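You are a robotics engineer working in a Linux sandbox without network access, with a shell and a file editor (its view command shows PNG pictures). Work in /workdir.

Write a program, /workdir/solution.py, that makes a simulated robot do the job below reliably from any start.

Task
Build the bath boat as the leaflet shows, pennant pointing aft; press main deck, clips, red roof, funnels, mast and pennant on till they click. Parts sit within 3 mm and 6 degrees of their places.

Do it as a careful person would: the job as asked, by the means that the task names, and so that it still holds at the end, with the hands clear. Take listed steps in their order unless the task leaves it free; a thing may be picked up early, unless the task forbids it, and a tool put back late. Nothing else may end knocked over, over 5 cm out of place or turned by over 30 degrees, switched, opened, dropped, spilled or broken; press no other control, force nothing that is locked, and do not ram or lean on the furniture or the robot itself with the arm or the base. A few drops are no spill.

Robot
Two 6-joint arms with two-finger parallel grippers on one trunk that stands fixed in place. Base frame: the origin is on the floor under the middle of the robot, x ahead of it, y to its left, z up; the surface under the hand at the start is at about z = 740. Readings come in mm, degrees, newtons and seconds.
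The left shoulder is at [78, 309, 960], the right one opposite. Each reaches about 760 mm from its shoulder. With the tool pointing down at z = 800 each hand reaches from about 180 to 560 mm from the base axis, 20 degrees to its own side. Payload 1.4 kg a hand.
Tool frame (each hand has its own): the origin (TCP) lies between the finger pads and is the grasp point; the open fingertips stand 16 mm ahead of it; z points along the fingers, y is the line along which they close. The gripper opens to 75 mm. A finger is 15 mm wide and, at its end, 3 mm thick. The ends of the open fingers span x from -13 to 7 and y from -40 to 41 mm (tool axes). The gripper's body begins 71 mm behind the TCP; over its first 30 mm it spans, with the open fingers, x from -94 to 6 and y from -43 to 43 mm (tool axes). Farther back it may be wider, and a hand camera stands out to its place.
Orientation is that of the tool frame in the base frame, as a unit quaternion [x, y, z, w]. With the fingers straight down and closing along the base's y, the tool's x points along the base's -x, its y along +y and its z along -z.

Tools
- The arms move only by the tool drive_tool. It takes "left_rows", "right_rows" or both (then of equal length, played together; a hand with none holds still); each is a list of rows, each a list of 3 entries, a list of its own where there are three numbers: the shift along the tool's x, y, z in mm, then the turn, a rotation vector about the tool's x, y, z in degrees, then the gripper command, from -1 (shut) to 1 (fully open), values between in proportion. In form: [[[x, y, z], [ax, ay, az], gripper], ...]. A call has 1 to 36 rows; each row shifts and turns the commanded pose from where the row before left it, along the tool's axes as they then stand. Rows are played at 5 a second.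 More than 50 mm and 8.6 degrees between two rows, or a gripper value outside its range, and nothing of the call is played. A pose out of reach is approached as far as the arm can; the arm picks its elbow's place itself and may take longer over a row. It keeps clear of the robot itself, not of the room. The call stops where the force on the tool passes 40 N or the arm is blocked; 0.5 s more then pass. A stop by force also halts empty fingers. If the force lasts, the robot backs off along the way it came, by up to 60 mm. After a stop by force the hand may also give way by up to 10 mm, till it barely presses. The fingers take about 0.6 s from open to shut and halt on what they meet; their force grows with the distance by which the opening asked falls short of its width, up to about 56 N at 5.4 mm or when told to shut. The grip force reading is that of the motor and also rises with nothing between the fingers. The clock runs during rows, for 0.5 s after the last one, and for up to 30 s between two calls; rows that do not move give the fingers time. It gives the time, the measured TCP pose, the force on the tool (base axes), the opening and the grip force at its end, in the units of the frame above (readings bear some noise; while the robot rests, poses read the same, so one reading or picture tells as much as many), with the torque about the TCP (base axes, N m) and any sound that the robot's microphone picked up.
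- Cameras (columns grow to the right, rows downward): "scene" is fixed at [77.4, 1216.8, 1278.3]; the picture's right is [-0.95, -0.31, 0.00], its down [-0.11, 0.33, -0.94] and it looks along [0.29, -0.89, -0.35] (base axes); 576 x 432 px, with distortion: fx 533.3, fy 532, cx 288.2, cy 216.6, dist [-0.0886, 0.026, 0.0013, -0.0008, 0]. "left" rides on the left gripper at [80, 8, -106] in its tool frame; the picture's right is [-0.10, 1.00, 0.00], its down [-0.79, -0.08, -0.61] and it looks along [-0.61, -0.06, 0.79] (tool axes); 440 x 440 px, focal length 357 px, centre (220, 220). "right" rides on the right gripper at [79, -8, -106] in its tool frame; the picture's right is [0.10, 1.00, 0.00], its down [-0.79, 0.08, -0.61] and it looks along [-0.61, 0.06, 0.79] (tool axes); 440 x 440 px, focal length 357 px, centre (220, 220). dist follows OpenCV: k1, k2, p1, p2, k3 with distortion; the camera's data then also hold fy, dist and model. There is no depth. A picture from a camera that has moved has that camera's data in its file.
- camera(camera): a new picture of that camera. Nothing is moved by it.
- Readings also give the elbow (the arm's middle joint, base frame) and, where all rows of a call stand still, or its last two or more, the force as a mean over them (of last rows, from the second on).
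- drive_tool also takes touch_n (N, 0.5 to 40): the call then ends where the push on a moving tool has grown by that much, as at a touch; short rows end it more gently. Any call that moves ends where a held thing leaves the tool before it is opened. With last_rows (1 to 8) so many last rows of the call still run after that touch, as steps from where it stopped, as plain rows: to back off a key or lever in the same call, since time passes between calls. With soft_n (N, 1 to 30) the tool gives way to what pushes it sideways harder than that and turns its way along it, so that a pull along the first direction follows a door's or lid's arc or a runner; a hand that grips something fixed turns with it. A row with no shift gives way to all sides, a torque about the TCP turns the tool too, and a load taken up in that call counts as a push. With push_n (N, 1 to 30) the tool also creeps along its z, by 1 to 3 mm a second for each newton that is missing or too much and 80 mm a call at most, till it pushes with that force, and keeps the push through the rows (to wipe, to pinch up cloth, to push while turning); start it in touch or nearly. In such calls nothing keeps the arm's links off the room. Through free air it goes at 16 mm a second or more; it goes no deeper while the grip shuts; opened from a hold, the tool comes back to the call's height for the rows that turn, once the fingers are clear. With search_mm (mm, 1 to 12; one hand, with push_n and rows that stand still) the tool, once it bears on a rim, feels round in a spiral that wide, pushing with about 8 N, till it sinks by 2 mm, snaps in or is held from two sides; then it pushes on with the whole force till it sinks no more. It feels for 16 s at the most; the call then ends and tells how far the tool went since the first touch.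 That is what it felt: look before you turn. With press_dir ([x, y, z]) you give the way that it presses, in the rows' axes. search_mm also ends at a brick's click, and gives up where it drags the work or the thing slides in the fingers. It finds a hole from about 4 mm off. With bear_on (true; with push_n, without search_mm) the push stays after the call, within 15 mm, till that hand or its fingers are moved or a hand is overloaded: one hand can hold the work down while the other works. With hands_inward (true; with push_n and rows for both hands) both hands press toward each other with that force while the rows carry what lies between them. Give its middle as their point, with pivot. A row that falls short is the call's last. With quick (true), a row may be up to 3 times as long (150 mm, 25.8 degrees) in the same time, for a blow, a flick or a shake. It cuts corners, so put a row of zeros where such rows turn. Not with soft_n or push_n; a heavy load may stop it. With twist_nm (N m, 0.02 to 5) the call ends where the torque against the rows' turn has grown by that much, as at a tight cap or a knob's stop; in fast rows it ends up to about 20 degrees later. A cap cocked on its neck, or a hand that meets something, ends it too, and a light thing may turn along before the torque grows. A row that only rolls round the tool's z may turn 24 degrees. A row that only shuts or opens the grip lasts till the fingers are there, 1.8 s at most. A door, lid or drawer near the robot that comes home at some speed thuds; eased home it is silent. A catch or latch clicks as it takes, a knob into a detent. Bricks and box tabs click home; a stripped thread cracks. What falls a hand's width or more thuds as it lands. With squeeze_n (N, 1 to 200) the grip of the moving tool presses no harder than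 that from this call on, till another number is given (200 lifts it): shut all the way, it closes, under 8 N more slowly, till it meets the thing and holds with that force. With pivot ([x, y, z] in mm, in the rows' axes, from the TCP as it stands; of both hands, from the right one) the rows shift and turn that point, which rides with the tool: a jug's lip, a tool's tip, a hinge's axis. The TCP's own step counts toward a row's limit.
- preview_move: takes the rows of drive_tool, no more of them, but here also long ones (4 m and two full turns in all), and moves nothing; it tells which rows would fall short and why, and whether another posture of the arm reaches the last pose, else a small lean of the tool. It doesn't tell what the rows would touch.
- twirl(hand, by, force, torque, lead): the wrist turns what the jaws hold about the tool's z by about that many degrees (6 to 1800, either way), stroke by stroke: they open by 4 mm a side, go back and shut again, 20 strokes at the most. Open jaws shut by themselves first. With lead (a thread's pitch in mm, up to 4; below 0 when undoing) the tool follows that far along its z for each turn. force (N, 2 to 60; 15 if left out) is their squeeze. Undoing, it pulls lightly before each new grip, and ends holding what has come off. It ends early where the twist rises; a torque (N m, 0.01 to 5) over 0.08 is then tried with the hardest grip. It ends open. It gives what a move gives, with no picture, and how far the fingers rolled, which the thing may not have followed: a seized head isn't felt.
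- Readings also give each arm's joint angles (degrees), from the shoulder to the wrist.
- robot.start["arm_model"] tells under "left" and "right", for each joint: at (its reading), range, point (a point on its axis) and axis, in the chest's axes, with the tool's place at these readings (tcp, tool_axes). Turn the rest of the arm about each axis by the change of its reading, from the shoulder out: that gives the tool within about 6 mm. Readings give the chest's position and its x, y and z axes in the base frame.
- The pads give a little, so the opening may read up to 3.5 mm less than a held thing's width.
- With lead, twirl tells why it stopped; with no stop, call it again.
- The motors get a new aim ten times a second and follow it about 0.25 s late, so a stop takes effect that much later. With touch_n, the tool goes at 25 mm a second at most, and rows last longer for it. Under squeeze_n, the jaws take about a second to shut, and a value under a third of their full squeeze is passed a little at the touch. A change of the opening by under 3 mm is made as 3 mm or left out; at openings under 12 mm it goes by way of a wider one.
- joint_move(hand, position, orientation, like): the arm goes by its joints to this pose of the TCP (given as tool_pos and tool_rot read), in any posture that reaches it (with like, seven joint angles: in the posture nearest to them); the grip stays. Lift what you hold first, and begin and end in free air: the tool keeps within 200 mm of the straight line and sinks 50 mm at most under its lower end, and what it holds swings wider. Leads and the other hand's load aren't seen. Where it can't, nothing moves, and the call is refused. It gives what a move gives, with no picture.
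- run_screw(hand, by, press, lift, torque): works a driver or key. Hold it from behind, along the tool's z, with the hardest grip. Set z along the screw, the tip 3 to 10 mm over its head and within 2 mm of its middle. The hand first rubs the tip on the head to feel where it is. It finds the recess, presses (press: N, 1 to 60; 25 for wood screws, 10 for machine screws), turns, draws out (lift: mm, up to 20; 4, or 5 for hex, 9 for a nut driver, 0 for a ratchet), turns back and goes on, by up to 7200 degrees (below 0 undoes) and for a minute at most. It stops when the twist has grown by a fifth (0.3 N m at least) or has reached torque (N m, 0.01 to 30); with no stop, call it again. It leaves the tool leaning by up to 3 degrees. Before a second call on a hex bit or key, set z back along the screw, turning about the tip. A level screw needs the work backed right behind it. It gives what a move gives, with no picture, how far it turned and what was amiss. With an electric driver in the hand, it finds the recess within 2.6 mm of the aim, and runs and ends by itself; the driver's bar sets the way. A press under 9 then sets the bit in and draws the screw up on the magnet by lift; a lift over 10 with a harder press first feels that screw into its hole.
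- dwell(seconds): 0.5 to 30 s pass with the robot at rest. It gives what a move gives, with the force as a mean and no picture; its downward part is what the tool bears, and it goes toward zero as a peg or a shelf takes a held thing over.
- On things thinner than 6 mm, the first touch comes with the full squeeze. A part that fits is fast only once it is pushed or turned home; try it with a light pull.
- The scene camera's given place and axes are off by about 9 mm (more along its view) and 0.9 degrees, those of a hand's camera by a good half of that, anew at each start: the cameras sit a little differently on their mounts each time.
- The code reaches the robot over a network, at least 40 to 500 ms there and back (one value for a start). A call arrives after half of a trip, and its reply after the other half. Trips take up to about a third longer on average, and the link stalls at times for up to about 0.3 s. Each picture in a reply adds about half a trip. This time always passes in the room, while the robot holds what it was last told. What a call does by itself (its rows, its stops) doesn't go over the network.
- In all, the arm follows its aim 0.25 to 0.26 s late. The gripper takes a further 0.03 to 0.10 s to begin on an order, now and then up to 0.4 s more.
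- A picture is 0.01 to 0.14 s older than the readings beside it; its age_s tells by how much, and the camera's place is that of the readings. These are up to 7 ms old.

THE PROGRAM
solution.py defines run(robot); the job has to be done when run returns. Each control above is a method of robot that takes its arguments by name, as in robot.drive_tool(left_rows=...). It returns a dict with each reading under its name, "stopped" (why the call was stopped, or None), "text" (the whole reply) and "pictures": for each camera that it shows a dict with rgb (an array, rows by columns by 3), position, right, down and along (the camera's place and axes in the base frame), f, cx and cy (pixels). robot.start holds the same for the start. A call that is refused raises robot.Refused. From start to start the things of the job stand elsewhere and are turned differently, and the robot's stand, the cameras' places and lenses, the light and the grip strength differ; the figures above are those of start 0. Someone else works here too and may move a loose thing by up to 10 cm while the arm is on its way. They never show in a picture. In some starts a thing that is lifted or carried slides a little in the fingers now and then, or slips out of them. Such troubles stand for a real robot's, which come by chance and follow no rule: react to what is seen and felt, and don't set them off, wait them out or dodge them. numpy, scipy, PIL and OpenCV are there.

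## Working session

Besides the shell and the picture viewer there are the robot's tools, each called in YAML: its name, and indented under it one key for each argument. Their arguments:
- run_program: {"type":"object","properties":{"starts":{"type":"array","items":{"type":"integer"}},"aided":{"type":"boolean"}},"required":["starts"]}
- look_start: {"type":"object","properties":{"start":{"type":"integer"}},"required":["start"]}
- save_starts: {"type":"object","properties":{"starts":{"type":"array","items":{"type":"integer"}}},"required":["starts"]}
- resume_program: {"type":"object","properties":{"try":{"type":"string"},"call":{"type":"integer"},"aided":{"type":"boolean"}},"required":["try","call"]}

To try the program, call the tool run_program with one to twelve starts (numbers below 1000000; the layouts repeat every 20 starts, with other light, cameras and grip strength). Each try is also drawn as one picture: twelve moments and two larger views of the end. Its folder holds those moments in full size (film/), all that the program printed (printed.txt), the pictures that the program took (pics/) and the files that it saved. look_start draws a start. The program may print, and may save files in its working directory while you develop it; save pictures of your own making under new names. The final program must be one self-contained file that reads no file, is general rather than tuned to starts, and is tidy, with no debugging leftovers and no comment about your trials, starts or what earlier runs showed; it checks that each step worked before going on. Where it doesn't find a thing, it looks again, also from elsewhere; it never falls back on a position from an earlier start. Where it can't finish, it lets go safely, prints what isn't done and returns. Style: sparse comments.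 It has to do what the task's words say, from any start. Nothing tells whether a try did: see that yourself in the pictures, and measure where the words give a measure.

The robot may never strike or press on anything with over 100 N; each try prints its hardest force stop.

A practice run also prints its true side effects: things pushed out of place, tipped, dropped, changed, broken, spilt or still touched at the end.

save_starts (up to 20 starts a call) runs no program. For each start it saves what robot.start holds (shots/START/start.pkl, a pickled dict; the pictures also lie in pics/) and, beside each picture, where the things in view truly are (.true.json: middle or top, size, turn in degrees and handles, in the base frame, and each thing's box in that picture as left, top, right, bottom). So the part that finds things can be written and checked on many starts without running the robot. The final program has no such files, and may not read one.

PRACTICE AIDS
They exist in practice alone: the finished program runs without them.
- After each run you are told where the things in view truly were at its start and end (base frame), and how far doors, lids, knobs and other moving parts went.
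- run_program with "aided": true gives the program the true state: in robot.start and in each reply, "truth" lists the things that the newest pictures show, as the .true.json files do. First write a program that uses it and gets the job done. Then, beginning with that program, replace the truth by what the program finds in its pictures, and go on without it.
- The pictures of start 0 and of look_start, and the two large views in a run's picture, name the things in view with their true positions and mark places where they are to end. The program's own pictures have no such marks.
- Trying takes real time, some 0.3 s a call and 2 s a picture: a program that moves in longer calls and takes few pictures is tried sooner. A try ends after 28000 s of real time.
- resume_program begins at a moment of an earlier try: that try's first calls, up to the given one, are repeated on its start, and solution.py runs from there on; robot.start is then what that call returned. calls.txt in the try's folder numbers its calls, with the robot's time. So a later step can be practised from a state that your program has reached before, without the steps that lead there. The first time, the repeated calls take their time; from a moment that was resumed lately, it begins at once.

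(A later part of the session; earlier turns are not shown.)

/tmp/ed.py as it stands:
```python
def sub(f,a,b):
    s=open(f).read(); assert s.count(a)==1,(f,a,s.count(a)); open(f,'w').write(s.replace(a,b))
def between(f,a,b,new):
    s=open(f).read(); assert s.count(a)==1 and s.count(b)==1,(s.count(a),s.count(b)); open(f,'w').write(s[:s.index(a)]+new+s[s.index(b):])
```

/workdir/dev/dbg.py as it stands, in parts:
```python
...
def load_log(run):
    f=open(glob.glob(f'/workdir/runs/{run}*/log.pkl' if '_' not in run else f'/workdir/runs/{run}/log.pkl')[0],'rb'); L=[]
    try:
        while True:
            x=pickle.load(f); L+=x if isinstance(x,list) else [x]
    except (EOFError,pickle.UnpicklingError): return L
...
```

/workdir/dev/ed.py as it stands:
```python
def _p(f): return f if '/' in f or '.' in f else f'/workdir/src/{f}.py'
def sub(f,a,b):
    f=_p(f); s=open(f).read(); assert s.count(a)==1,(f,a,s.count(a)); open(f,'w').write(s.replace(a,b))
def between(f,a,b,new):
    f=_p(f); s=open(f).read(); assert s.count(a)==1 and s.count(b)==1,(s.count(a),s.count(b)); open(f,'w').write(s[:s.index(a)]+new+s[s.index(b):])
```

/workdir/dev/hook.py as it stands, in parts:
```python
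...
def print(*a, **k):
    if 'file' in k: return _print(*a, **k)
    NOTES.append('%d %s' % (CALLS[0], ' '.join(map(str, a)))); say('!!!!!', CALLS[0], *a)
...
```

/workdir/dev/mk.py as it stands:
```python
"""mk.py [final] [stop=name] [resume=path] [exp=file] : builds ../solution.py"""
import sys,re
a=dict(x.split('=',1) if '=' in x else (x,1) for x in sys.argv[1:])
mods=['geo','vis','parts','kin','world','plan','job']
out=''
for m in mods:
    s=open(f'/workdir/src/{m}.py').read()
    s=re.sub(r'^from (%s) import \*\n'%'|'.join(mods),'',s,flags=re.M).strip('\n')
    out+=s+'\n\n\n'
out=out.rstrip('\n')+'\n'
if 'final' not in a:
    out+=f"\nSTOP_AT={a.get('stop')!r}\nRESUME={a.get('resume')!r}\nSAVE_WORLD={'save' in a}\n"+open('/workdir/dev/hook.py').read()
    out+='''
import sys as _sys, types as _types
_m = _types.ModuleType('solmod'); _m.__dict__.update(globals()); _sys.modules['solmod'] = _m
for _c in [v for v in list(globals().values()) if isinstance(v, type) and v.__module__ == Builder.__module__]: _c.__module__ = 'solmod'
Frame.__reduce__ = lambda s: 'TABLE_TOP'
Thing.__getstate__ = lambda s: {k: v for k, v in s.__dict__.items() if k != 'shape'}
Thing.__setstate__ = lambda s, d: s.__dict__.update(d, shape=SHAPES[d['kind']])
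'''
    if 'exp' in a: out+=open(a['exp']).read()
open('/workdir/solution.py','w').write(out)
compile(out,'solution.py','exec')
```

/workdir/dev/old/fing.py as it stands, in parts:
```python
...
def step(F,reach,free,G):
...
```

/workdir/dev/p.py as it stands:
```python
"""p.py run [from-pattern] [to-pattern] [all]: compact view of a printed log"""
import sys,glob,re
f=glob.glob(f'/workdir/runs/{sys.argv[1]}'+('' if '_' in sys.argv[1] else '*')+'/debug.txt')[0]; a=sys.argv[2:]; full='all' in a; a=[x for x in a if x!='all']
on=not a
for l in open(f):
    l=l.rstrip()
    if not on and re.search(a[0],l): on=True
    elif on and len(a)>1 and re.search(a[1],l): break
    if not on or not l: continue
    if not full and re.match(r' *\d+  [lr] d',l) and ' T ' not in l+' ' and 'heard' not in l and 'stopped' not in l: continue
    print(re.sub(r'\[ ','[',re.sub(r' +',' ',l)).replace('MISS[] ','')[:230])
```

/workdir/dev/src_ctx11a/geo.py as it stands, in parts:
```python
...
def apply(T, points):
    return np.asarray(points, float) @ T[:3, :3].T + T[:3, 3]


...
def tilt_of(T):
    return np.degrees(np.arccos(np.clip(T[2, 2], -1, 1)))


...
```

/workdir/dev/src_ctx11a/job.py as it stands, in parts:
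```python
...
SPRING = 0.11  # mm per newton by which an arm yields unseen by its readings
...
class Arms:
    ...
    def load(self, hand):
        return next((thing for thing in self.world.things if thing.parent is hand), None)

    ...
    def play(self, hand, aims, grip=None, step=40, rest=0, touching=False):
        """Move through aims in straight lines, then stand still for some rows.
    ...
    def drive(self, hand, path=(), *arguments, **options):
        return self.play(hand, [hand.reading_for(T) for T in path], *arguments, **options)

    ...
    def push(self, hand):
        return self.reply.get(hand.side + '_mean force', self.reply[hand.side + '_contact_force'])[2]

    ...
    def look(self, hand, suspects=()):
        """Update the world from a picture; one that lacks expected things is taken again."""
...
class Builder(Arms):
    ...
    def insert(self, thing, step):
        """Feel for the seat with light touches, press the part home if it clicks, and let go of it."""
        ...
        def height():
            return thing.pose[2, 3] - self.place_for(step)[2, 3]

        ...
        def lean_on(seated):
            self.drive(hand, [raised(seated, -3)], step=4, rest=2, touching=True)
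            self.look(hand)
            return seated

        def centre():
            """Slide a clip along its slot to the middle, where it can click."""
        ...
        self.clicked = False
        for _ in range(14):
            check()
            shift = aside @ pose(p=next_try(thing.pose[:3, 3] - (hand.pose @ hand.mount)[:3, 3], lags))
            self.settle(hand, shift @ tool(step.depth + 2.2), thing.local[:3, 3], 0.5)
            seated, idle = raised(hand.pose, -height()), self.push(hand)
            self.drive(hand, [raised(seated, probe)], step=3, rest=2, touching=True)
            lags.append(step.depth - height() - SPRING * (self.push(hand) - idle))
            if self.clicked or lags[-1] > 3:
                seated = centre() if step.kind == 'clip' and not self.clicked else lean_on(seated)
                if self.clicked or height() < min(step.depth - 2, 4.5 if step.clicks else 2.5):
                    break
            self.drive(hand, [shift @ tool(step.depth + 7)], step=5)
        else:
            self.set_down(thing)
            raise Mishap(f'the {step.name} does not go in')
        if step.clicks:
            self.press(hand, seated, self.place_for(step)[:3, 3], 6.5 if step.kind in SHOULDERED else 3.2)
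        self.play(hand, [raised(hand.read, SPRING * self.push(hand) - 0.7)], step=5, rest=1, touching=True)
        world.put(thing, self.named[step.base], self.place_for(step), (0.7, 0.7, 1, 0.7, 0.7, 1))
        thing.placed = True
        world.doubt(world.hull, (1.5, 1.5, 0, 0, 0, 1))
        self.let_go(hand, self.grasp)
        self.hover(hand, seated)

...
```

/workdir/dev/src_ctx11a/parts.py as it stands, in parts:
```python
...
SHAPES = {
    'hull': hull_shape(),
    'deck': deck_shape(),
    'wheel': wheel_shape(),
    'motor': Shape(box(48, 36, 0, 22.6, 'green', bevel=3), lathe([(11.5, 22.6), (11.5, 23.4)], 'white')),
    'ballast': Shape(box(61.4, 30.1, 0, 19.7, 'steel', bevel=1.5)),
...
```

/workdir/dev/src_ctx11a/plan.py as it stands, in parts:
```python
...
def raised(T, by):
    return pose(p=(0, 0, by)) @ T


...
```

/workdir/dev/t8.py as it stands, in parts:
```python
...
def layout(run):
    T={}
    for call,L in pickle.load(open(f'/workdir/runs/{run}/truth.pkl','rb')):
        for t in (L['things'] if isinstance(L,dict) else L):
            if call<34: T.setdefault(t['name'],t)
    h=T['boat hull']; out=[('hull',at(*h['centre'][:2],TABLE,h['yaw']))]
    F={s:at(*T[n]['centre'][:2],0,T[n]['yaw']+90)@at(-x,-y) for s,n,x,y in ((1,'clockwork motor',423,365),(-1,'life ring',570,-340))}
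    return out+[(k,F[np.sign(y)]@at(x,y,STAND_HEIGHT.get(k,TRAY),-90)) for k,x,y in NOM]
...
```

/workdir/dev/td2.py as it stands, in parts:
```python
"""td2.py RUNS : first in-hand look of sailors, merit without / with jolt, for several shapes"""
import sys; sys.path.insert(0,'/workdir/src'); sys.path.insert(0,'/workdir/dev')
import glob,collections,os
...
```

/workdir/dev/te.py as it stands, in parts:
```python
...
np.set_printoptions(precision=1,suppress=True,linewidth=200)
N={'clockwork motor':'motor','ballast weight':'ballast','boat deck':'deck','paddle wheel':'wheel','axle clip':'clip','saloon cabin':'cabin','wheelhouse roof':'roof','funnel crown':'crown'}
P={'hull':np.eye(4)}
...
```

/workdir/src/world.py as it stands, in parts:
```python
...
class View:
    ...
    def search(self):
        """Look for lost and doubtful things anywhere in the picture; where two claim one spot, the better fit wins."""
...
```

```bash
cd /workdir; export OMP_NUM_THREADS=1; cat > dev/tt.py <<'E'
"""tt.py RUN kind-regex : estimated against true place of a thing and the hull, look by look (aided runs)"""
import sys; sys.path.insert(0,'/workdir/src'); sys.path.insert(0,'/workdir/dev')
import pickle,re
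from dbg import *
np.set_printoptions(precision=1,suppress=True,linewidth=200,sign=' ')
run,kind=sys.argv[1:3]; TR=dict(pickle.load(open(f'/workdir/runs/{run}/truth.pkl','rb')))
for i,l in enumerate(load_log(run)):
    if 'C' not in l or l['call'] not in TR: continue
    L=TR[l['call']]; L=L['things'] if isinstance(L,dict) else L; out=[]
    for name,k in ((kind,kind),('boat deck','deck'),('roof','roof')):
        tr=[t for t in L if name in t['name']]; es=[T for q,(kd,T) in l['things'].items() if kd==k]
        if tr and es: e=apply(es[0],SHAPES[k].centre); out.append('%s %s est-true %s tilt %s/%.1f'%(k[:5],np.array(tr[0]['centre']).astype(int),e-tr[0]['centre'],tr[0]['tilt'],tilt_of(es[0])))
    print(l['call'],l['side'][0],' | '.join(o if j==0 else re.sub(r'\[[^]]*\] est-true','',o,1).split(' tilt')[0] for j,o in enumerate(out)))
E
python3 dev/tt.py 048_start75 "green sailor" | head -24; python3 dev/p.py 048_start75 "===== green sailor" "===== blue" | grep " T rel\|slip\|grasp\|Trouble" | cut -c1-120 | head -24
```

```text
415 r green [ 422 -164  767] est-true [-2.3  3.2 -0.3] tilt 0/0.5 | deck  [-2.7  2.5 -0.3]
417 r green [ 422 -164  767] est-true [-2.4  3.4 -0.2] tilt 0/0.5 | deck  [-2.7  2.3 -0.3]
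420 r green [ 422 -164  767] est-true [-2.5  3.5 -0.2] tilt 0/0.4 | deck  [-2.8  2.1 -0.3]
424 r green [ 423 -164  795] est-true [-3.3  3.4  0.4] tilt 1/0.5 | deck  [-2.8  2.1 -0.3]
426 r green [ 386  118  883] est-true [-2.8  3.8 -0.7] tilt 1/0.7 | deck  [-2.8  2.1 -0.3]
428 r green [ 388  115  828] est-true [-2.7  3.6 -0.3] tilt 1/0.7 | deck  [-2.9  2.3 -0.3]
430 r green [ 390  116  812] est-true [-2.8  3.8  0.1] tilt 1/0.7 | deck  [-2.5  3.2 -0.2]
439 r green [ 391  117  811] est-true [-3.3  4.1  0.2] tilt 1/0.9 | deck  [-2.7  3.5  0.1]
446 r green [ 390  117  810] est-true [-3.   4.3  0.1] tilt 1/0.9 | deck  [-2.9  3.5  0.1]
454 r green [ 390  117  811] est-true [-2.8  4.7  0.5] tilt 1/0.9 | deck  [-4.3  3.4  0.3]
462 r green [ 390  118  812] est-true [-3.7  4.   0.2] tilt 1/0.9 | deck  [-4.3  3.7  0.4]
470 r green [ 391  119  812] est-true [-3.6  4.   0.2] tilt 1/0.9 | deck  [-4.2  3.7  0.4]
476 r green [ 390  118  811] est-true [-3.5  4.2  1. ] tilt 1/0.9 | deck  [-4.3  3.8  0.4]
484 r green [ 392  119  811] est-true [-4.3  4.3  0.1] tilt 1/0.8 | deck  [-4.4  4.   0.4]
493 r green [ 391  118  813] est-true [-4.3  4.4  0.7] tilt 1/0.7 | deck  [-4.4  4.1  0.4]
499 r green [ 391  119  811] est-true [-4.4  4.8  1. ] tilt 1/0.7 | deck  [-4.5  3.4  0.4]
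508 r green [ 391  120  811] est-true [-3.9  4.6  1. ] tilt 1/0.8 | deck  [-4.3  3.2  0.4]
514 r green [ 391  117  813] est-true [-4.3  5.   0.4] tilt 1/0.7 | deck  [-4.5  3.5  0.4]
523 r green [ 391  121  811] est-true [-4.7  5.   0.9] tilt 1/0.7 | deck  [-4.6  3.5  0.4]
532 r green [ 390  118  802] est-true [-4.2  4.4  0.8] tilt 1/0.7 | deck  [-4.3  3.4  0.4]
538 r green [ 390  118  801] est-true [-4.   2.8  0.9] tilt 0/0.5 | deck  [-4.1  1.9  0.4]
540 r green [ 390  118  801] est-true [-2.9  1.2  1.4] tilt 0/0.8 | deck  [-3.   0.4  0.1]
542 r green [ 390  118  801] est-true [-2.8  1.2  1.4] tilt 0/0.8 | deck  [-3.   0.4  0.1]
545 r green [ 390  118  801] est-true [-2.9  1.2  1.5] tilt 0/0.8 | deck  [-3.1  0.4  0.2]
 grasp green sailor 13 right yaw 60 pitch 20 -> 20 spin 0 at [0. 0. 9.] cost 5.3 thing [419.9 -161.1 744.5] -90.0 down [
 437 r d[-0.1 0.6 -3.5] e[-0.2 0.5 5.3] F[1 2 7] o20.7 T rel [-0.6 -0. 4.1 0.2 0.1 0. ]
 444 r d[-0.8 0.4 -4.8] e[-0.9 0.3 3.6] F[1 2 8] o20.7 T rel [-0.6 -0.8 2.7 -0. 0. 0. ]
 452 r d[0.1 0. -4. ] e[0.1 -0.1 4.1] F[2 3 5] o20.7 T rel [0.2 -0.2 3. 0. 0.1 -0.1]
 460 r d[-0.2 -0.3 -3.8] e[-0.2 -0.4 4.2] F[2 3 8] o20.7 T rel [-1.7 0.5 3.2 0. 0.2 0.1]
 468 r d[-0.1 0.6 -3.2] e[-0.2 0.4 4.3] F[-4 -5 5] o20.7 T rel [-0.8 0.9 3.3 -0.2 0.1 -0.1]
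 474 r d[0.6 -0. -6.1] e[0.5 -0.1 3.1] F[-1 0 5] o20.7 T rel [0. -0.3 2. -0.1 0.1 0. ]
 482 r d[-0.7 0.3 -3.2] e[-0.8 0.2 5.2] F[3 3 9] o20.7 T rel [-3. 0.7 4.2 0.1 -0.1 0.1]
 491 r d[-0.2 0.1 -4.3] e[-0.2 -0.1 3.6] F[1 2 5] o20.7 T rel [0.6 0.3 2.6 -0. -0.1 -0.1]
 497 r d[0.1 -0.3 -5.7] e[0. -0.4 3.4] F[-3 -4 6] o20.7 T rel [-1.5 -0.2 2.4 0. -0. 0.1]
 506 r d[-0.3 0.4 -2.6] e[-0.3 0.2 4.7] F[2 2 8] o20.7 T rel [-1. 1.5 3.6 0.1 -0.1 -0.1]
 512 r d[0.6 1.7 -5.3] e[0.4 1.7 3.5] F[1 1 3] o20.7 T rel [-0.2 -0.5 2.3 0.1 0.4 0. ]
 521 r d[-0.8 -0.2 -2.7] e[-0.8 -0.3 5.4] F[2 2 6] o20.7 T rel [-3.2 0.3 4.3 0.1 0.1 0.2]
 530 r d[-0.1 1. -4.4] e[-0.1 0.9 2.6] F[-2 -3 1] o20.7 T rel [1.1 0.3 1.5 0.1 -0.1 -0. ]
 531 r d[0.2 -0.1 -1.1] e[0. 0.9 3.4] F[-2 -2 1] o20.7 T rel [1.1 0.5 0.4 0.1 0. -0.2]
 533 r d[-0.6 0.4 1. ] e[-0.8 0.5 1.6] F[-4 -3 1] o20.7 T rel [-0.4 -0.8 2.3 -0.1 0. 0.1]/workdir/dev/tt.py:13: DeprecationWarning: 'count' is passed as positional argument
  print(l['call'],l['side'][0],' | '.join(o if j==0 else re.sub(r'\[[^]]*\] est-true','',o,1).split(' tilt')[0] for j,o in enumerate(out)))
```

```bash
cd /workdir; export OMP_NUM_THREADS=1; sed -i "s/,o,1)/,o,count=1)/" dev/tt.py; python3 - <<'E'
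import sys; sys.path.insert(0,'/workdir/dev')
from ed import *
sub('job',"""            self.drive(hand, [raised(seated, -3)], step=4, rest=2, touching=True)
            self.look(hand)
""","""            self.drive(hand, [raised(seated, -3)], step=4, rest=2, touching=True)
            if not step.clicks and height() > 1.5 and self.push(hand) < 10:
                self.drive(hand, [raised(seated, -6)], step=4, rest=2, touching=True)
            self.look(hand)
""")
sub('job',"if self.clicked or lags[-1] > 3:","if self.clicked or lags[-1] > min(step.depth - 3.6, 3):")
E
grep "=====" runs/047_start76/debug.txt | sed -n 12,16p;  python3 dev/mk.py "stop=mast" resume=/workdir/runs/047_start75/ck_413.pkl
```

```text
===== orange sailor call 369 t 543.9
===== green sailor call 397 t 583.2
===== green sailor call 529 t 782.2
===== blue sailor call 564 t 853.0
===== mast call 615 t 926.3
```

resume_program:
  try: "047_start75"
  call: 413

```text
start 75: the program ran to its end; ended at 679 s after 62 calls; force stops 0; side effects: none; picture: runs/049_start75/film.png
truly, at the start (base frame, mm): boat hull middle [526.0, 52.0, 762.0], turned -93.0 degrees; ballast weight middle [422.0, 447.0, 755.0], turned -90.0 degrees; clockwork motor middle [422.0, 362.0, 757.0], turned -90.0 degrees; paddle wheel middle [449.0, 269.0, 775.0], turned -90.0 degrees; saloon cabin middle [499.0, 447.0, 760.0], turned -90.0 degrees; sun deck middle [644.0, -173.0, 757.0], turned -90.0 degrees; wheelhouse middle [645.0, -268.0, 758.0], turned -90.0 degrees; life ring middle [570.0, -343.0, 749.0], turned -90.0 degrees; funnel crown middle [494.0, -153.0, 752.0], turned -90.0 degrees; funnel crown middle [494.0, -213.0, 752.0], turned -90.0 degrees; blue sailor middle [422.0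, -334.0, 767.0], turned -90.0 degrees; green sailor middle [422.0, -164.0, 767.0], turned -90.0 degrees; orange sailor middle [422.0, -249.0, 767.0], turned -90.0 degrees; boat deck middle [626.0, 360.0, 755.0], turned -90.0 degrees; axle clip middle [529.0, 382.0, 756.0], turned -90.0 degrees; axle clip middle [529.0, 322.0, 756.0], turned -90.0 degrees
truly, at the end (base frame, mm): boat hull middle [362.0, 41.0, 762.0], turned -90.0 degrees; paddle wheel middle [361.0, 169.0, 770.0], turned -90.0 degrees; saloon cabin middle [362.0, 51.0, 794.0], turned -90.0 degrees; sun deck middle [363.0, 51.0, 816.0], turned -90.0 degrees; life ring middle [362.0, 73.0, 820.0], turned -90.0 degrees; blue sailor middle [334.0, 117.0, 801.0], turned -92.0 degrees; green sailor middle [390.0, 118.0, 801.0], turned -87.0 degrees; boat deck middle [362.0, 20.0, 785.0], turned -90.0 degrees; axle clip middle [401.0, 169.0, 784.0], turned -89.0 degrees; axle clip middle [321.0, 169.0, 784.0], turned -90.0 degrees; wheelhouse roof middle [363.0, 31.0, 843.0], turned -90.0 degrees; funnel middle [570.0, -153.0, 778.0], turned -90.0 degrees; funnel middle [570.0, -213.0, 778.0], turned -90.0 degrees; mast middle [570.0, -278.0, 786.0], turned -90.0 degrees; deck tray middle [534.0, 361.0, 763.0], turned -90.0 degrees; funnel tray middle [534.0, -248.0, 747.0], turned -90.0 degrees

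named 15 calls 475 looks 18 real 117 cpu 31
```

```bash
cd /workdir; export OMP_NUM_THREADS=1; python3 dev/p.py 049_start75 "===== green sailor" "===== mast" | grep " T rel\|slip\|grasp\|Trouble\|PLACED" | cut -c1-120 | head -24; cat > dev/tn.py <<'E'
"""tn.py RUNS : probes and calls per step, over debug runs"""
import sys,glob,re,collections,numpy as np
R=collections.defaultdict(list)
for pat in sys.argv[1:]:
    for f in sorted(glob.glob(f'/workdir/runs/{pat}*/debug.txt')):
        parts=re.split(r'^===== (.*?) call (\d+).*$',open(f).read(),flags=re.M); tot=collections.Counter()
        for name,body in zip(parts[1::3],parts[3::3]):
            L=body.split('\n'); n=0
            for a,b in zip(L,L[1:]): n+= 'LOOK' in a and ' rel [' in a and ' T rel' not in a and 2<float(re.findall(r'rel \[(.*?)\]',a)[0].split()[2])<30 and 0
            n=sum(1 for k,l in enumerate(L) if ' T rel' in l and re.search(r' d\[\S* *\S* *(-[0-9.]+)',l) and ' T rel' not in L[k-1] and not ('LOOK' in L[k-1] and ' T rel' in L[k-2]))
            tot[name]+=n
        for k,v in tot.items(): R[k].append(v)
for k,v in R.items(): print('%-17s mean %.1f'%(k,np.mean(v)),' '.join(map(str,v)))
E
python3 dev/tn.py 044 046 047
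```

```text
 grasp green sailor 13 right yaw 60 pitch 20 -> 20 spin 0 at [0. 0. 9.] cost 5.3 thing [419.9 -161.1 744.5] -90.0 down [
 434 r d[-0.3 0. -3.5] e[-0.3 -0.1 3.9] F[-1 0 6] o20.5 T rel [0.2 -0.2 2.8 -0.1 -0.3 -0.3]
 435 r d[0.1 -0.2 -0.5] e[-0.3 -0.2 5.3] F[-3 -3 6] o20.5 T rel [0.5 -0.1 2.3 -0.1 -0.4 -0.3]
 436 r d[-0.6 0.4 -2.4] e[-0.9 0.1 5.9] F[-1 -1 8] o20.7 T rel [0. -0.7 -0.1 -0.1 -0.3 -0.3]
 438 r d[-0.6 0.4 2.4] e[-0.6 0.4 2.3] F[0 0 0] o20.5 T rel [-0.8 -0.3 3.8 -0.2 -0.3 -0.3]
 PLACED green sailor [0. -0.2 0.3 0.3 0.2 -0. ] click False hull [357.4 43.4 740.8] -89.7
 grasp blue sailor 14 right yaw 75 pitch 10 -> 10 spin 0 at [0. 0. 9.] cost 4.7 thing [420.3 -332.4 744.7] -90.0 down [-
 467 r d[0.2 -0.2 -6. ] e[0.3 -0.3 1.9] F[1 1 2] o20.2 T rel [0.1 -0. 0.8 0.1 0.2 -0.3]
 468 r d[0.2 -0.1 -2.2] e[0.4 -0.4 1.7] F[1 1 3] o20.5 T rel [0.2 0.2 -1.4 0.1 0.2 -0.3]
 470 r d[-0.2 -0.6 0.9] e[-0.2 -0.6 1.3] F[-3 -4 1] o20.2 T rel [-0.2 0.4 0. 0.2 0.2 -0.2]
 PLACED blue sailor [0.4 0.3 0. -0.1 0.2 -0. ] click False hull [356.4 45.6 740.8] -89.5
motor             mean 0.6 0 1 1 0 1 0 0 1 1 1 0 1 1 1 1 0 0 1 1 1 0 0 1 0
ballast           mean 1.0 1 1 1 0 1 1 1 1 1 1 1 1 2 1 1 1 1 1 2 1 1 1 1 1
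deck              mean 0.8 0 1 1 1 0 1 1 1 0 1 1 0 1 1 1 0 1 1 1 0 1 1 1 1
wheel             mean 0.9 1 0 1 1 1 0 1 1 1 1 0 1 1 1 1 1 1 1 1 1 1 1 1
port clip         mean 1.5 2 2 0 2 3 2 2 1 1 2 2 1 2 2 0 1 2 1 1 1 1 2 2
starboard clip    mean 1.7 1 1 1 1 2 1 2 2 2 2 1 2 2 2 2 4 2 2 1 2 1 2
cabin             mean 0.8 1 1 1 1 1 0 1 1 1 1 1 1 0 0 1 1 1 1 1 0 1 1
sun deck          mean 0.6 0 1 1 0 0 0 1 1 0 0 0 1 1 1 3 1 0 0 1 0 1 0
life ring         mean 0.6 0 0 0 1 1 1 1 1 0 0 1 1 1 1 1 1 0 1 1 0 0 1
wheelhouse        mean 0.9 0 0 1 1 1 1 1 0 1 1 1 1 1 1 1 1 0 0 1 3 1 1
roof              mean 0.7 1 1 1 1 1 0 1 1 0 0 0 0 1 1 1 1 1 1 1 1 1 0
orange sailor     mean 0.6 0 0 1 1 1 1 1 0 1 1 0 0 1 0 1 1 0 0 1 1 1 1
green sailor      mean 1.7 1 1 0 2 1 0 0 2 2 2 0 0 1 2 1 1 1 0 1 1 8 10
blue sailor       mean 1.0 1 1 1 1 1 1 1 0 1 1 1 0 0 1 1 1 1 1 4 0 1 1
mast              mean 0.6 1 1 0 1 1 1 1 1 1 0 0 1 1 1 1 0 0 0 0 1 0 0
port funnel       mean 0.7 1 0 1 1 0 0 0 1 1 1 1 1 0 0 1 1 1 1 1 1 0 1
starboard funnel  mean 0.4 0 1 1 1 0 0 0 0 0 0 1 0 0 1 0 0 1 0 0 0 1 1
pennant           mean 0.6 1 1 0 2 1 0 1 0 1 1 0 1 0 0 0 1 1 2 0 0 1 0
port crown        mean 0.5 1 1 0 1 0 0 0 0 1 1 0 0 1 1 1 0 0 1 0 0 1 1
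starboard crown   mean 0.6 0 1 1 1 0 1 1 1 0 1 0 0 1 0 1 1 1 0 0 1 1 1
```

```bash
cd /workdir; export OMP_NUM_THREADS=1; python3 - <<'E'
import sys; sys.path.insert(0,'/workdir/dev')
from ed import *
sub('job',"""        self.play(hand, [raised(hand.read, SPRING * self.push(hand) - 0.7)], step=5, rest=1, touching=True)
""","""        eased = raised(hand.read, SPRING * self.push(hand) - (0.7 if step.clicks else 1.4))
        self.play(hand, [eased], step=5, rest=1, touching=True)
""")
E
python3 dev/p.py 047_start71 "===== roof" "===== orange" | grep -v " T rel" | cut -c1-150 | sed 's/ \(sun\|funne\|penna\|crown\|mast\|clip\|life\|cabin\|blue\|orang\|green\):[0-9][0-9]*//g' | head -14;  python3 dev/p.py 047_start72 "===== motor" "===== ballast" | grep "MOVED\|MISS\|FOUND" | cut -c1-200;  python3 dev/p.py 047_start72 | grep "balla" | head -8 | cut -c1-200; python3 dev/mk.py
```

```text
===== roof call 363 t 627.8
 grasp roof 11 right yaw 0 pitch 25 -> 25 spin 0 at [0. 0. 3.5] cost 7.3 thing [628.5 -346.5 744.3] -89.8 down [-0. 0. -1.] 0.2s
 365 LOOK#102 r roof:94 0.2s
 367 LOOK#103 r roof:92 0.2s
 371 LOOK#105+ r roof:84 MOVED['roof 11[-55. -0.5 0.3]'] 0.9s
 372 r d[0.1 -0.3 -0.3] e F[1 0 0] o56.8 T
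!!!!! 373 Trouble: the fingers missed the roof
===== roof call 373 t 648.8
 grasp roof 11 right yaw 92 pitch 15 -> 15 spin 0 at [0. 0. 3.5] cost 7.3 thing [573.4 -347.1 744.5] -88.0 down [-0. 0. -1.] 0.5s
 376 LOOK#106 r roof:93 0.4s
 378 LOOK#107 r roof:82 0.4s
 381 LOOK#108 r roof:77 0.3s
 385 LOOK#109 r roof:81 slip[-0.1 0. 0.1 -0.2 0.8 0.2] 0.3s
 387 LOOK#110 r roof:82 hull:95 deck:73 wheel:92 rel [0.9 -1.1 37. 0.3 -0.6 0.5] 0.9s
 47 LOOK#18 l deck:88 wheel:74 cabin:74 motor:81 clip:74 clip:74 balla:81 MOVED['ballast 2[-232.5 1001.8 0.1]'] 0.5s
 17 LOOK#6 r crown:92 roof:91 penna:90 crown:89 mast:84 blue:77 funne:78 life:79 orang:72 balla:60 wheel:73 FOUND['pennant 18', 'crown 19', 'funnel 16', 'crown 20', 'blue sailor 14', 'mast 15', 'orang
 47 LOOK#18 l deck:88 wheel:74 cabin:74 motor:81 clip:74 clip:74 balla:81 MOVED['ballast 2[-232.5 1001.8 0.1]'] 0.5s
 50 LOOK#19 l deck:96 wheel:63 motor:60 cabin:83 balla:64 clip:71 clip:66 1.8s
 53 LOOK#20 l motor:65 deck:92 wheel:71 cabin:92 balla:77 clip:70 clip:75 0.7s
===== ballast call 72 t 107.4
 grasp ballast 2 left yaw 0 pitch 6 -> 5 spin 0 at [0. 0. 10.] cost 3.9 thing [418.2 445.9 744.9] -89.8 down [-0. -0. -1.] 0.2s
 74 LOOK#26 l deck:84 cabin:97 balla:69 clip:68 clip:74 0.8s
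 77 LOOK#27 l deck:80 cabin:94 balla:68 clip:66 0.7s
```

run_program:
  starts: [77,78,79,80,81,82,83,84]

```text
start 77: the program ran to its end; ended at 1386 s after 785 calls; force stops 0; side effects: none; picture: runs/050_start77/film.png
truly, at the start (base frame, mm): boat hull middle [561.0, 54.0, 762.0], turned -83.0 degrees; ballast weight middle [423.0, 450.0, 755.0], turned -90.0 degrees; paddle wheel middle [450.0, 272.0, 775.0], turned -90.0 degrees; saloon cabin middle [500.0, 450.0, 760.0], turned -90.0 degrees; sun deck middle [645.0, -170.0, 757.0], turned -90.0 degrees; wheelhouse middle [645.0, -265.0, 758.0], turned -90.0 degrees; life ring middle [570.0, -340.0, 749.0], turned -90.0 degrees; funnel crown middle [495.0, -150.0, 752.0], turned -90.0 degrees; funnel crown middle [495.0, -210.0, 752.0], turned -90.0 degrees; blue sailor middle [423.0, -330.0, 767.0], turned -90.0 degrees; green sailor middle [423.0, -160.0, 767.0], turned -90.0 degrees; orange sailor middle [423.0, -245.0, 767.0], turned -90.0 degrees; boat deck middle [627.0, 363.0, 755.0], turned -90.0 degrees; axle clip middle [530.0, 325.0, 756.0], turned -90.0 degrees; wheelhouse roof middle [645.0, -340.0, 751.0], turned -90.0 degrees; funnel middle [570.0, -150.0, 778.0], turned -90.0 degrees
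truly, at the end (base frame, mm): boat hull middle [360.0, 46.0, 762.0], turned -89.0 degrees; paddle wheel middle [357.0, 174.0, 770.0], turned -88.0 degrees; saloon cabin middle [361.0, 57.0, 794.0], turned -89.0 degrees; sun deck middle [361.0, 58.0, 816.0], turned -89.0 degrees; wheelhouse middle [362.0, 38.0, 829.0], turned -89.0 degrees; life ring middle [361.0, 81.0, 820.0], turned -89.0 degrees; funnel crown middle [334.0, -9.0, 842.0], turned -89.0 degrees; funnel crown middle [389.0, -8.0, 842.0], turned -88.0 degrees; blue sailor middle [331.0, 123.0, 801.0], turned -88.0 degrees; green sailor middle [387.0, 124.0, 801.0], turned -89.0 degrees; orange sailor middle [362.0, -40.0, 801.0], turned -89.0 degrees; boat deck middle [361.0, 25.0, 785.0], turned -89.0 degrees; axle clip middle [317.0, 173.0, 784.0], turned -89.0 degrees; axle clip middle [397.0, 175.0, 784.0], turned -88.0 degrees; wheelhouse roof middle [362.0, 38.0, 843.0], turned -89.0 degrees; funnel middle [334.0, -9.0, 812.0], turned -89.0 degrees
56 slip motor [ 0.2  0.  -0.1 -0.   4.2  0.2]
111 slip deck [ 2.9  0.   5.1 -0.3  0.6 -0.2]
317 Trouble: the life ring is not where it was
785 The boat is built.
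named 21 calls 785 looks 209 real 1752 cpu 247

start 78: the program ran to its end; ended at 1004 s after 687 calls; force stops 0; side effects: none; picture: runs/050_start78/film.png
truly, at the start (base frame, mm): boat hull middle [514.0, 57.0, 762.0], turned -86.0 degrees; ballast weight middle [438.0, 450.0, 755.0], turned -91.0 degrees; clockwork motor middle [437.0, 365.0, 757.0], turned -91.0 degrees; paddle wheel middle [463.0, 272.0, 775.0], turned -91.0 degrees; saloon cabin middle [515.0, 449.0, 760.0], turned -91.0 degrees; sun deck middle [653.0, -173.0, 757.0], turned -91.0 degrees; wheelhouse middle [652.0, -268.0, 758.0], turned -91.0 degrees; life ring middle [577.0, -342.0, 749.0], turned -91.0 degrees; funnel crown middle [504.0, -151.0, 752.0], turned -91.0 degrees; funnel crown middle [503.0, -211.0, 752.0], turned -91.0 degrees; blue sailor middle [429.0, -331.0, 767.0], turned -91.0 degrees; green sailor middle [431.0, -161.0, 767.0], turned -91.0 degrees; orange sailor middle [430.0, -246.0, 767.0], turned -91.0 degrees; boat deck middle [641.0, 361.0, 755.0], turned -91.0 degrees; axle clip middle [544.0, 383.0, 756.0], turned -91.0 degrees; axle clip middle [544.0, 323.0, 756.0], turned -91.0 degrees
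truly, at the end (base frame, mm): boat hull middle [368.0, 45.0, 762.0], turned -89.0 degrees; paddle wheel middle [366.0, 172.0, 770.0], turned -89.0 degrees; saloon cabin middle [369.0, 56.0, 794.0], turned -89.0 degrees; sun deck middle [369.0, 57.0, 816.0], turned -89.0 degrees; wheelhouse middle [370.0, 37.0, 829.0], turned -89.0 degrees; life ring middle [369.0, 79.0, 820.0], turned -93.0 degrees; funnel crown middle [342.0, -11.0, 842.0], turned -90.0 degrees; funnel crown middle [398.0, -9.0, 842.0], turned -90.0 degrees; blue sailor middle [339.0, 120.0, 801.0], turned -89.0 degrees; green sailor middle [395.0, 121.0, 801.0], turned -90.0 degrees; orange sailor middle [371.0, -42.0, 801.0], turned -89.0 degrees; boat deck middle [369.0, 24.0, 785.0], turned -89.0 degrees; axle clip middle [406.0, 173.0, 784.0], turned -88.0 degrees; wheelhouse roof middle [370.0, 37.0, 843.0], turned -90.0 degrees; funnel middle [341.0, -10.0, 812.0], turned -90.0 degrees; funnel middle [397.0, -9.0, 812.0], turned -90.0 degrees
56 slip motor [-0.3 -0.   0.2  0.2  4.1  0. ]
287 moved ['life ring 9[-39.4  31.1  -0.1]']
289 Trouble: the fingers missed the life ring
498 Trouble: the fingers missed the mast
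687 The boat is built.
named 21 calls 687 looks 194 real 1359 cpu 205

start 79: the program ran to its end; ended at 1017 s after 667 calls; force stops 0; side effects: none; picture: runs/050_start79/film.png
truly, at the start (base frame, mm): boat hull middle [516.0, 52.0, 762.0], turned -90.0 degrees; ballast weight middle [424.0, 448.0, 755.0], turned -89.0 degrees; clockwork motor middle [425.0, 363.0, 757.0], turned -89.0 degrees; paddle wheel middle [454.0, 271.0, 775.0], turned -89.0 degrees; saloon cabin middle [501.0, 449.0, 760.0], turned -89.0 degrees; sun deck middle [655.0, -168.0, 757.0], turned -89.0 degrees; wheelhouse middle [657.0, -263.0, 758.0], turned -89.0 degrees; life ring middle [583.0, -340.0, 749.0], turned -89.0 degrees; funnel crown middle [505.0, -151.0, 752.0], turned -89.0 degrees; funnel crown middle [506.0, -211.0, 752.0], turned -89.0 degrees; blue sailor middle [435.0, -332.0, 767.0], turned -89.0 degrees; green sailor middle [433.0, -162.0, 767.0], turned -89.0 degrees; orange sailor middle [434.0, -247.0, 767.0], turned -89.0 degrees; boat deck middle [630.0, 365.0, 755.0], turned -89.0 degrees; axle clip middle [532.0, 385.0, 756.0], turned -89.0 degrees; axle clip middle [533.0, 325.0, 756.0], turned -89.0 degrees
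truly, at the end (base frame, mm): boat hull middle [364.0, 46.0, 762.0], turned -89.0 degrees; paddle wheel middle [363.0, 173.0, 770.0], turned -89.0 degrees; saloon cabin middle [364.0, 56.0, 794.0], turned -89.0 degrees; sun deck middle [365.0, 56.0, 816.0], turned -89.0 degrees; wheelhouse middle [366.0, 36.0, 829.0], turned -89.0 degrees; life ring middle [365.0, 78.0, 820.0], turned -90.0 degrees; funnel crown middle [337.0, -9.0, 842.0], turned -86.0 degrees; funnel crown middle [393.0, -8.0, 842.0], turned -88.0 degrees; blue sailor middle [335.0, 122.0, 801.0], turned -88.0 degrees; green sailor middle [390.0, 123.0, 801.0], turned -89.0 degrees; orange sailor middle [366.0, -40.0, 801.0], turned -88.0 degrees; boat deck middle [364.0, 25.0, 785.0], turned -89.0 degrees; axle clip middle [402.0, 174.0, 784.0], turned -89.0 degrees; axle clip middle [322.0, 173.0, 784.0], turned -90.0 degrees; wheelhouse roof middle [366.0, 36.0, 843.0], turned -89.0 degrees; funnel middle [337.0, -9.0, 812.0], turned -88.0 degrees
57 slip motor [-0.5  0.1  0.3 -0.1  3.4 -0. ]
108 slip deck [ 1.8  0.   2.8 -0.1  0.6  0.1]
655 slip crown [-0.1 -0.  -0.4  0.  -3.2 -0. ]
667 The boat is built.
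named 21 calls 667 looks 186 real 1325 cpu 153

start 80: the program ran to its end; ended at 1006 s after 734 calls; force stops 0; side effects: none; picture: runs/050_start80/film.png
truly, at the start (base frame, mm): boat hull middle [522.0, 53.0, 762.0], turned -91.0 degrees; ballast weight middle [423.0, 450.0, 755.0], turned -90.0 degrees; clockwork motor middle [423.0, 365.0, 757.0], turned -90.0 degrees; paddle wheel middle [450.0, 272.0, 775.0], turned -90.0 degrees; saloon cabin middle [500.0, 450.0, 760.0], turned -90.0 degrees; sun deck middle [645.0, -170.0, 757.0], turned -90.0 degrees; wheelhouse middle [645.0, -265.0, 758.0], turned -90.0 degrees; life ring middle [570.0, -340.0, 749.0], turned -90.0 degrees; funnel crown middle [495.0, -150.0, 752.0], turned -90.0 degrees; funnel crown middle [495.0, -210.0, 752.0], turned -90.0 degrees; blue sailor middle [423.0, -330.0, 767.0], turned -90.0 degrees; green sailor middle [423.0, -160.0, 767.0], turned -90.0 degrees; orange sailor middle [423.0, -245.0, 767.0], turned -90.0 degrees; boat deck middle [627.0, 363.0, 755.0], turned -90.0 degrees; axle clip middle [530.0, 385.0, 756.0], turned -90.0 degrees; axle clip middle [530.0, 325.0, 756.0], turned -90.0 degrees
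truly, at the end (base frame, mm): boat hull middle [363.0, 48.0, 762.0], turned -91.0 degrees; paddle wheel middle [365.0, 175.0, 770.0], turned -91.0 degrees; saloon cabin middle [363.0, 59.0, 794.0], turned -91.0 degrees; sun deck middle [364.0, 59.0, 816.0], turned -91.0 degrees; wheelhouse middle [364.0, 40.0, 829.0], turned -91.0 degrees; life ring middle [364.0, 82.0, 820.0], turned -92.0 degrees; funnel crown middle [333.0, -6.0, 842.0], turned -90.0 degrees; funnel crown middle [390.0, -8.0, 842.0], turned -91.0 degrees; blue sailor middle [337.0, 124.0, 801.0], turned -91.0 degrees; green sailor middle [393.0, 123.0, 801.0], turned -87.0 degrees; orange sailor middle [360.0, -39.0, 801.0], turned -91.0 degrees; boat deck middle [362.0, 27.0, 785.0], turned -92.0 degrees; axle clip middle [326.0, 176.0, 784.0], turned -90.0 degrees; axle clip middle [406.0, 174.0, 784.0], turned -91.0 degrees; wheelhouse roof middle [364.0, 40.0, 843.0], turned -91.0 degrees; funnel middle [333.0, -6.0, 812.0], turned -92.0 degrees
55 slip motor [-2.  -0.1 -0.2  0.1  2.9  0.3]
400 Trouble: the right hand is held up
734 The boat is built.
named 21 calls 734 looks 193 real 1396 cpu 188

start 81: the program ran to its end; ended at 1125 s after 704 calls; force stops 0; side effects: none; picture: runs/050_start81/film.png
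truly, at the start (base frame, mm): boat hull middle [532.0, 59.0, 762.0], turned -88.0 degrees; ballast weight middle [423.0, 450.0, 755.0], turned -90.0 degrees; clockwork motor middle [423.0, 365.0, 757.0], turned -90.0 degrees; paddle wheel middle [450.0, 272.0, 775.0], turned -90.0 degrees; saloon cabin middle [500.0, 450.0, 760.0], turned -90.0 degrees; sun deck middle [645.0, -170.0, 757.0], turned -90.0 degrees; wheelhouse middle [645.0, -265.0, 758.0], turned -90.0 degrees; life ring middle [570.0, -340.0, 749.0], turned -90.0 degrees; funnel crown middle [495.0, -150.0, 752.0], turned -90.0 degrees; funnel crown middle [495.0, -210.0, 752.0], turned -90.0 degrees; blue sailor middle [423.0, -330.0, 767.0], turned -90.0 degrees; green sailor middle [423.0, -160.0, 767.0], turned -90.0 degrees; orange sailor middle [423.0, -245.0, 767.0], turned -90.0 degrees; boat deck middle [627.0, 363.0, 755.0], turned -90.0 degrees; axle clip middle [530.0, 385.0, 756.0], turned -90.0 degrees; axle clip middle [530.0, 325.0, 756.0], turned -90.0 degrees
truly, at the end (base frame, mm): boat hull middle [370.0, 44.0, 762.0], turned -91.0 degrees; paddle wheel middle [372.0, 172.0, 770.0], turned -91.0 degrees; saloon cabin middle [371.0, 54.0, 794.0], turned -91.0 degrees; sun deck middle [371.0, 54.0, 816.0], turned -91.0 degrees; wheelhouse middle [371.0, 35.0, 829.0], turned -91.0 degrees; life ring middle [371.0, 76.0, 820.0], turned -91.0 degrees; funnel crown middle [341.0, -10.0, 842.0], turned -91.0 degrees; funnel crown middle [397.0, -11.0, 842.0], turned -91.0 degrees; blue sailor middle [343.0, 121.0, 801.0], turned -88.0 degrees; green sailor middle [399.0, 120.0, 801.0], turned -92.0 degrees; orange sailor middle [369.0, -42.0, 801.0], turned -91.0 degrees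; boat deck middle [370.0, 23.0, 785.0], turned -91.0 degrees; axle clip middle [412.0, 171.0, 784.0], turned -90.0 degrees; axle clip middle [332.0, 172.0, 784.0], turned -91.0 degrees; wheelhouse roof middle [371.0, 35.0, 843.0], turned -91.0 degrees; funnel middle [397.0, -11.0, 812.0], turned -92.0 degrees
56 slip motor [-0.3  0.   0.4 -0.2  3.6  0.2]
201 heard pop
704 The boat is built.
named 21 calls 704 looks 191 real 1442 cpu 176

start 82: the program ran to its end; ended at 1057 s after 645 calls; force stops 0; side effects: none; picture: runs/050_start82/film.png
truly, at the start (base frame, mm): boat hull middle [567.0, 56.0, 762.0], turned -96.0 degrees; ballast weight middle [423.0, 450.0, 755.0], turned -90.0 degrees; clockwork motor middle [423.0, 365.0, 757.0], turned -90.0 degrees; paddle wheel middle [450.0, 272.0, 775.0], turned -90.0 degrees; saloon cabin middle [500.0, 450.0, 760.0], turned -90.0 degrees; sun deck middle [645.0, -170.0, 757.0], turned -90.0 degrees; wheelhouse middle [645.0, -265.0, 758.0], turned -90.0 degrees; life ring middle [570.0, -340.0, 749.0], turned -90.0 degrees; funnel crown middle [495.0, -150.0, 752.0], turned -90.0 degrees; funnel crown middle [495.0, -210.0, 752.0], turned -90.0 degrees; blue sailor middle [423.0, -330.0, 767.0], turned -90.0 degrees; green sailor middle [423.0, -160.0, 767.0], turned -90.0 degrees; orange sailor middle [423.0, -245.0, 767.0], turned -90.0 degrees; boat deck middle [627.0, 363.0, 755.0], turned -90.0 degrees; axle clip middle [530.0, 385.0, 756.0], turned -90.0 degrees; axle clip middle [530.0, 325.0, 756.0], turned -90.0 degrees
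truly, at the end (base frame, mm): boat hull middle [364.0, 45.0, 762.0], turned -89.0 degrees; paddle wheel middle [363.0, 173.0, 770.0], turned -89.0 degrees; saloon cabin middle [365.0, 55.0, 794.0], turned -89.0 degrees; sun deck middle [365.0, 56.0, 816.0], turned -89.0 degrees; wheelhouse middle [366.0, 35.0, 829.0], turned -90.0 degrees; life ring middle [364.0, 78.0, 820.0], turned -88.0 degrees; funnel crown middle [337.0, -10.0, 842.0], turned -89.0 degrees; funnel crown middle [393.0, -9.0, 842.0], turned -89.0 degrees; blue sailor middle [336.0, 121.0, 801.0], turned -90.0 degrees; green sailor middle [392.0, 122.0, 801.0], turned -88.0 degrees; orange sailor middle [365.0, -41.0, 801.0], turned -89.0 degrees; boat deck middle [365.0, 24.0, 785.0], turned -89.0 degrees; axle clip middle [403.0, 173.0, 784.0], turned -89.0 degrees; axle clip middle [323.0, 172.0, 784.0], turned -89.0 degrees; wheelhouse roof middle [366.0, 35.0, 843.0], turned -90.0 degrees; funnel middle [337.0, -10.0, 812.0], turned -89.0 degrees
645 The boat is built.
named 21 calls 645 looks 185 real 1330 cpu 166

start 83: the program ran to its end; ended at 1210 s after 674 calls; force stops 0; side effects: none; picture: runs/050_start83/film.png
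truly, at the start (base frame, mm): boat hull middle [534.0, 57.0, 762.0], turned -90.0 degrees; ballast weight middle [423.0, 450.0, 755.0], turned -90.0 degrees; clockwork motor middle [423.0, 365.0, 757.0], turned -90.0 degrees; paddle wheel middle [450.0, 272.0, 775.0], turned -90.0 degrees; saloon cabin middle [500.0, 450.0, 760.0], turned -90.0 degrees; sun deck middle [645.0, -170.0, 757.0], turned -90.0 degrees; wheelhouse middle [645.0, -265.0, 758.0], turned -90.0 degrees; life ring middle [570.0, -340.0, 749.0], turned -90.0 degrees; funnel crown middle [495.0, -150.0, 752.0], turned -90.0 degrees; funnel crown middle [495.0, -210.0, 752.0], turned -90.0 degrees; blue sailor middle [423.0, -330.0, 767.0], turned -90.0 degrees; green sailor middle [423.0, -160.0, 767.0], turned -90.0 degrees; orange sailor middle [423.0, -245.0, 767.0], turned -90.0 degrees; boat deck middle [627.0, 363.0, 755.0], turned -90.0 degrees; axle clip middle [530.0, 385.0, 756.0], turned -90.0 degrees; axle clip middle [530.0, 325.0, 756.0], turned -90.0 degrees
truly, at the end (base frame, mm): boat hull middle [369.0, 41.0, 762.0], turned -89.0 degrees; paddle wheel middle [365.0, 169.0, 770.0], turned -88.0 degrees; saloon cabin middle [369.0, 51.0, 794.0], turned -89.0 degrees; sun deck middle [370.0, 51.0, 816.0], turned -89.0 degrees; wheelhouse middle [371.0, 31.0, 829.0], turned -89.0 degrees; life ring middle [370.0, 73.0, 820.0], turned -87.0 degrees; funnel crown middle [342.0, -14.0, 842.0], turned -88.0 degrees; funnel crown middle [398.0, -13.0, 842.0], turned -88.0 degrees; blue sailor middle [339.0, 117.0, 801.0], turned -91.0 degrees; green sailor middle [395.0, 118.0, 801.0], turned -88.0 degrees; orange sailor middle [371.0, -46.0, 801.0], turned -88.0 degrees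; boat deck middle [369.0, 20.0, 785.0], turned -89.0 degrees; axle clip middle [326.0, 168.0, 784.0], turned -88.0 degrees; axle clip middle [405.0, 170.0, 784.0], turned -88.0 degrees; wheelhouse roof middle [371.0, 31.0, 843.0], turned -88.0 degrees; funnel middle [342.0, -14.0, 812.0], turned -88.0 degrees
674 The boat is built.
named 21 calls 674 looks 190 real 1493 cpu 190

start 84: the program ran to its end; ended at 1065 s after 670 calls; force stops 0; side effects: none; picture: runs/050_start84/film.png
truly, at the start (base frame, mm): boat hull middle [525.0, 50.0, 762.0], turned -91.0 degrees; ballast weight middle [423.0, 450.0, 755.0], turned -90.0 degrees; clockwork motor middle [423.0, 365.0, 757.0], turned -90.0 degrees; paddle wheel middle [450.0, 272.0, 775.0], turned -90.0 degrees; saloon cabin middle [500.0, 450.0, 760.0], turned -90.0 degrees; sun deck middle [645.0, -170.0, 757.0], turned -90.0 degrees; wheelhouse middle [645.0, -265.0, 758.0], turned -90.0 degrees; life ring middle [570.0, -340.0, 749.0], turned -90.0 degrees; funnel crown middle [495.0, -150.0, 752.0], turned -90.0 degrees; funnel crown middle [495.0, -210.0, 752.0], turned -90.0 degrees; blue sailor middle [423.0, -330.0, 767.0], turned -90.0 degrees; green sailor middle [423.0, -160.0, 767.0], turned -90.0 degrees; orange sailor middle [423.0, -245.0, 767.0], turned -90.0 degrees; boat deck middle [627.0, 363.0, 755.0], turned -90.0 degrees; axle clip middle [530.0, 385.0, 756.0], turned -90.0 degrees; axle clip middle [530.0, 325.0, 756.0], turned -90.0 degrees
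truly, at the end (base frame, mm): boat hull middle [358.0, 50.0, 762.0], turned -88.0 degrees; paddle wheel middle [355.0, 177.0, 770.0], turned -88.0 degrees; saloon cabin middle [358.0, 60.0, 794.0], turned -88.0 degrees; sun deck middle [359.0, 60.0, 816.0], turned -88.0 degrees; wheelhouse middle [360.0, 40.0, 829.0], turned -88.0 degrees; life ring middle [358.0, 81.0, 820.0], turned -119.0 degrees; funnel crown middle [332.0, -6.0, 842.0], turned -88.0 degrees; funnel crown middle [388.0, -4.0, 842.0], turned -89.0 degrees; blue sailor middle [328.0, 125.0, 801.0], turned -88.0 degrees; green sailor middle [383.0, 127.0, 801.0], turned -90.0 degrees; orange sailor middle [360.0, -36.0, 801.0], turned -88.0 degrees; boat deck middle [358.0, 29.0, 785.0], turned -88.0 degrees; axle clip middle [314.0, 176.0, 784.0], turned -89.0 degrees; axle clip middle [394.0, 178.0, 784.0], turned -88.0 degrees; wheelhouse roof middle [360.0, 40.0, 843.0], turned -89.0 degrees; funnel middle [331.0, -6.0, 812.0], turned -88.0 degrees
57 slip motor [ 0.2  0.  -0.3 -0.1  3.7  0.2]
341 slip wheelhouse [ 1.9  0.   3.3  0.2  0.9 -0.1]
670 The boat is built.
named 21 calls 670 looks 186 real 1389 cpu 179
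```

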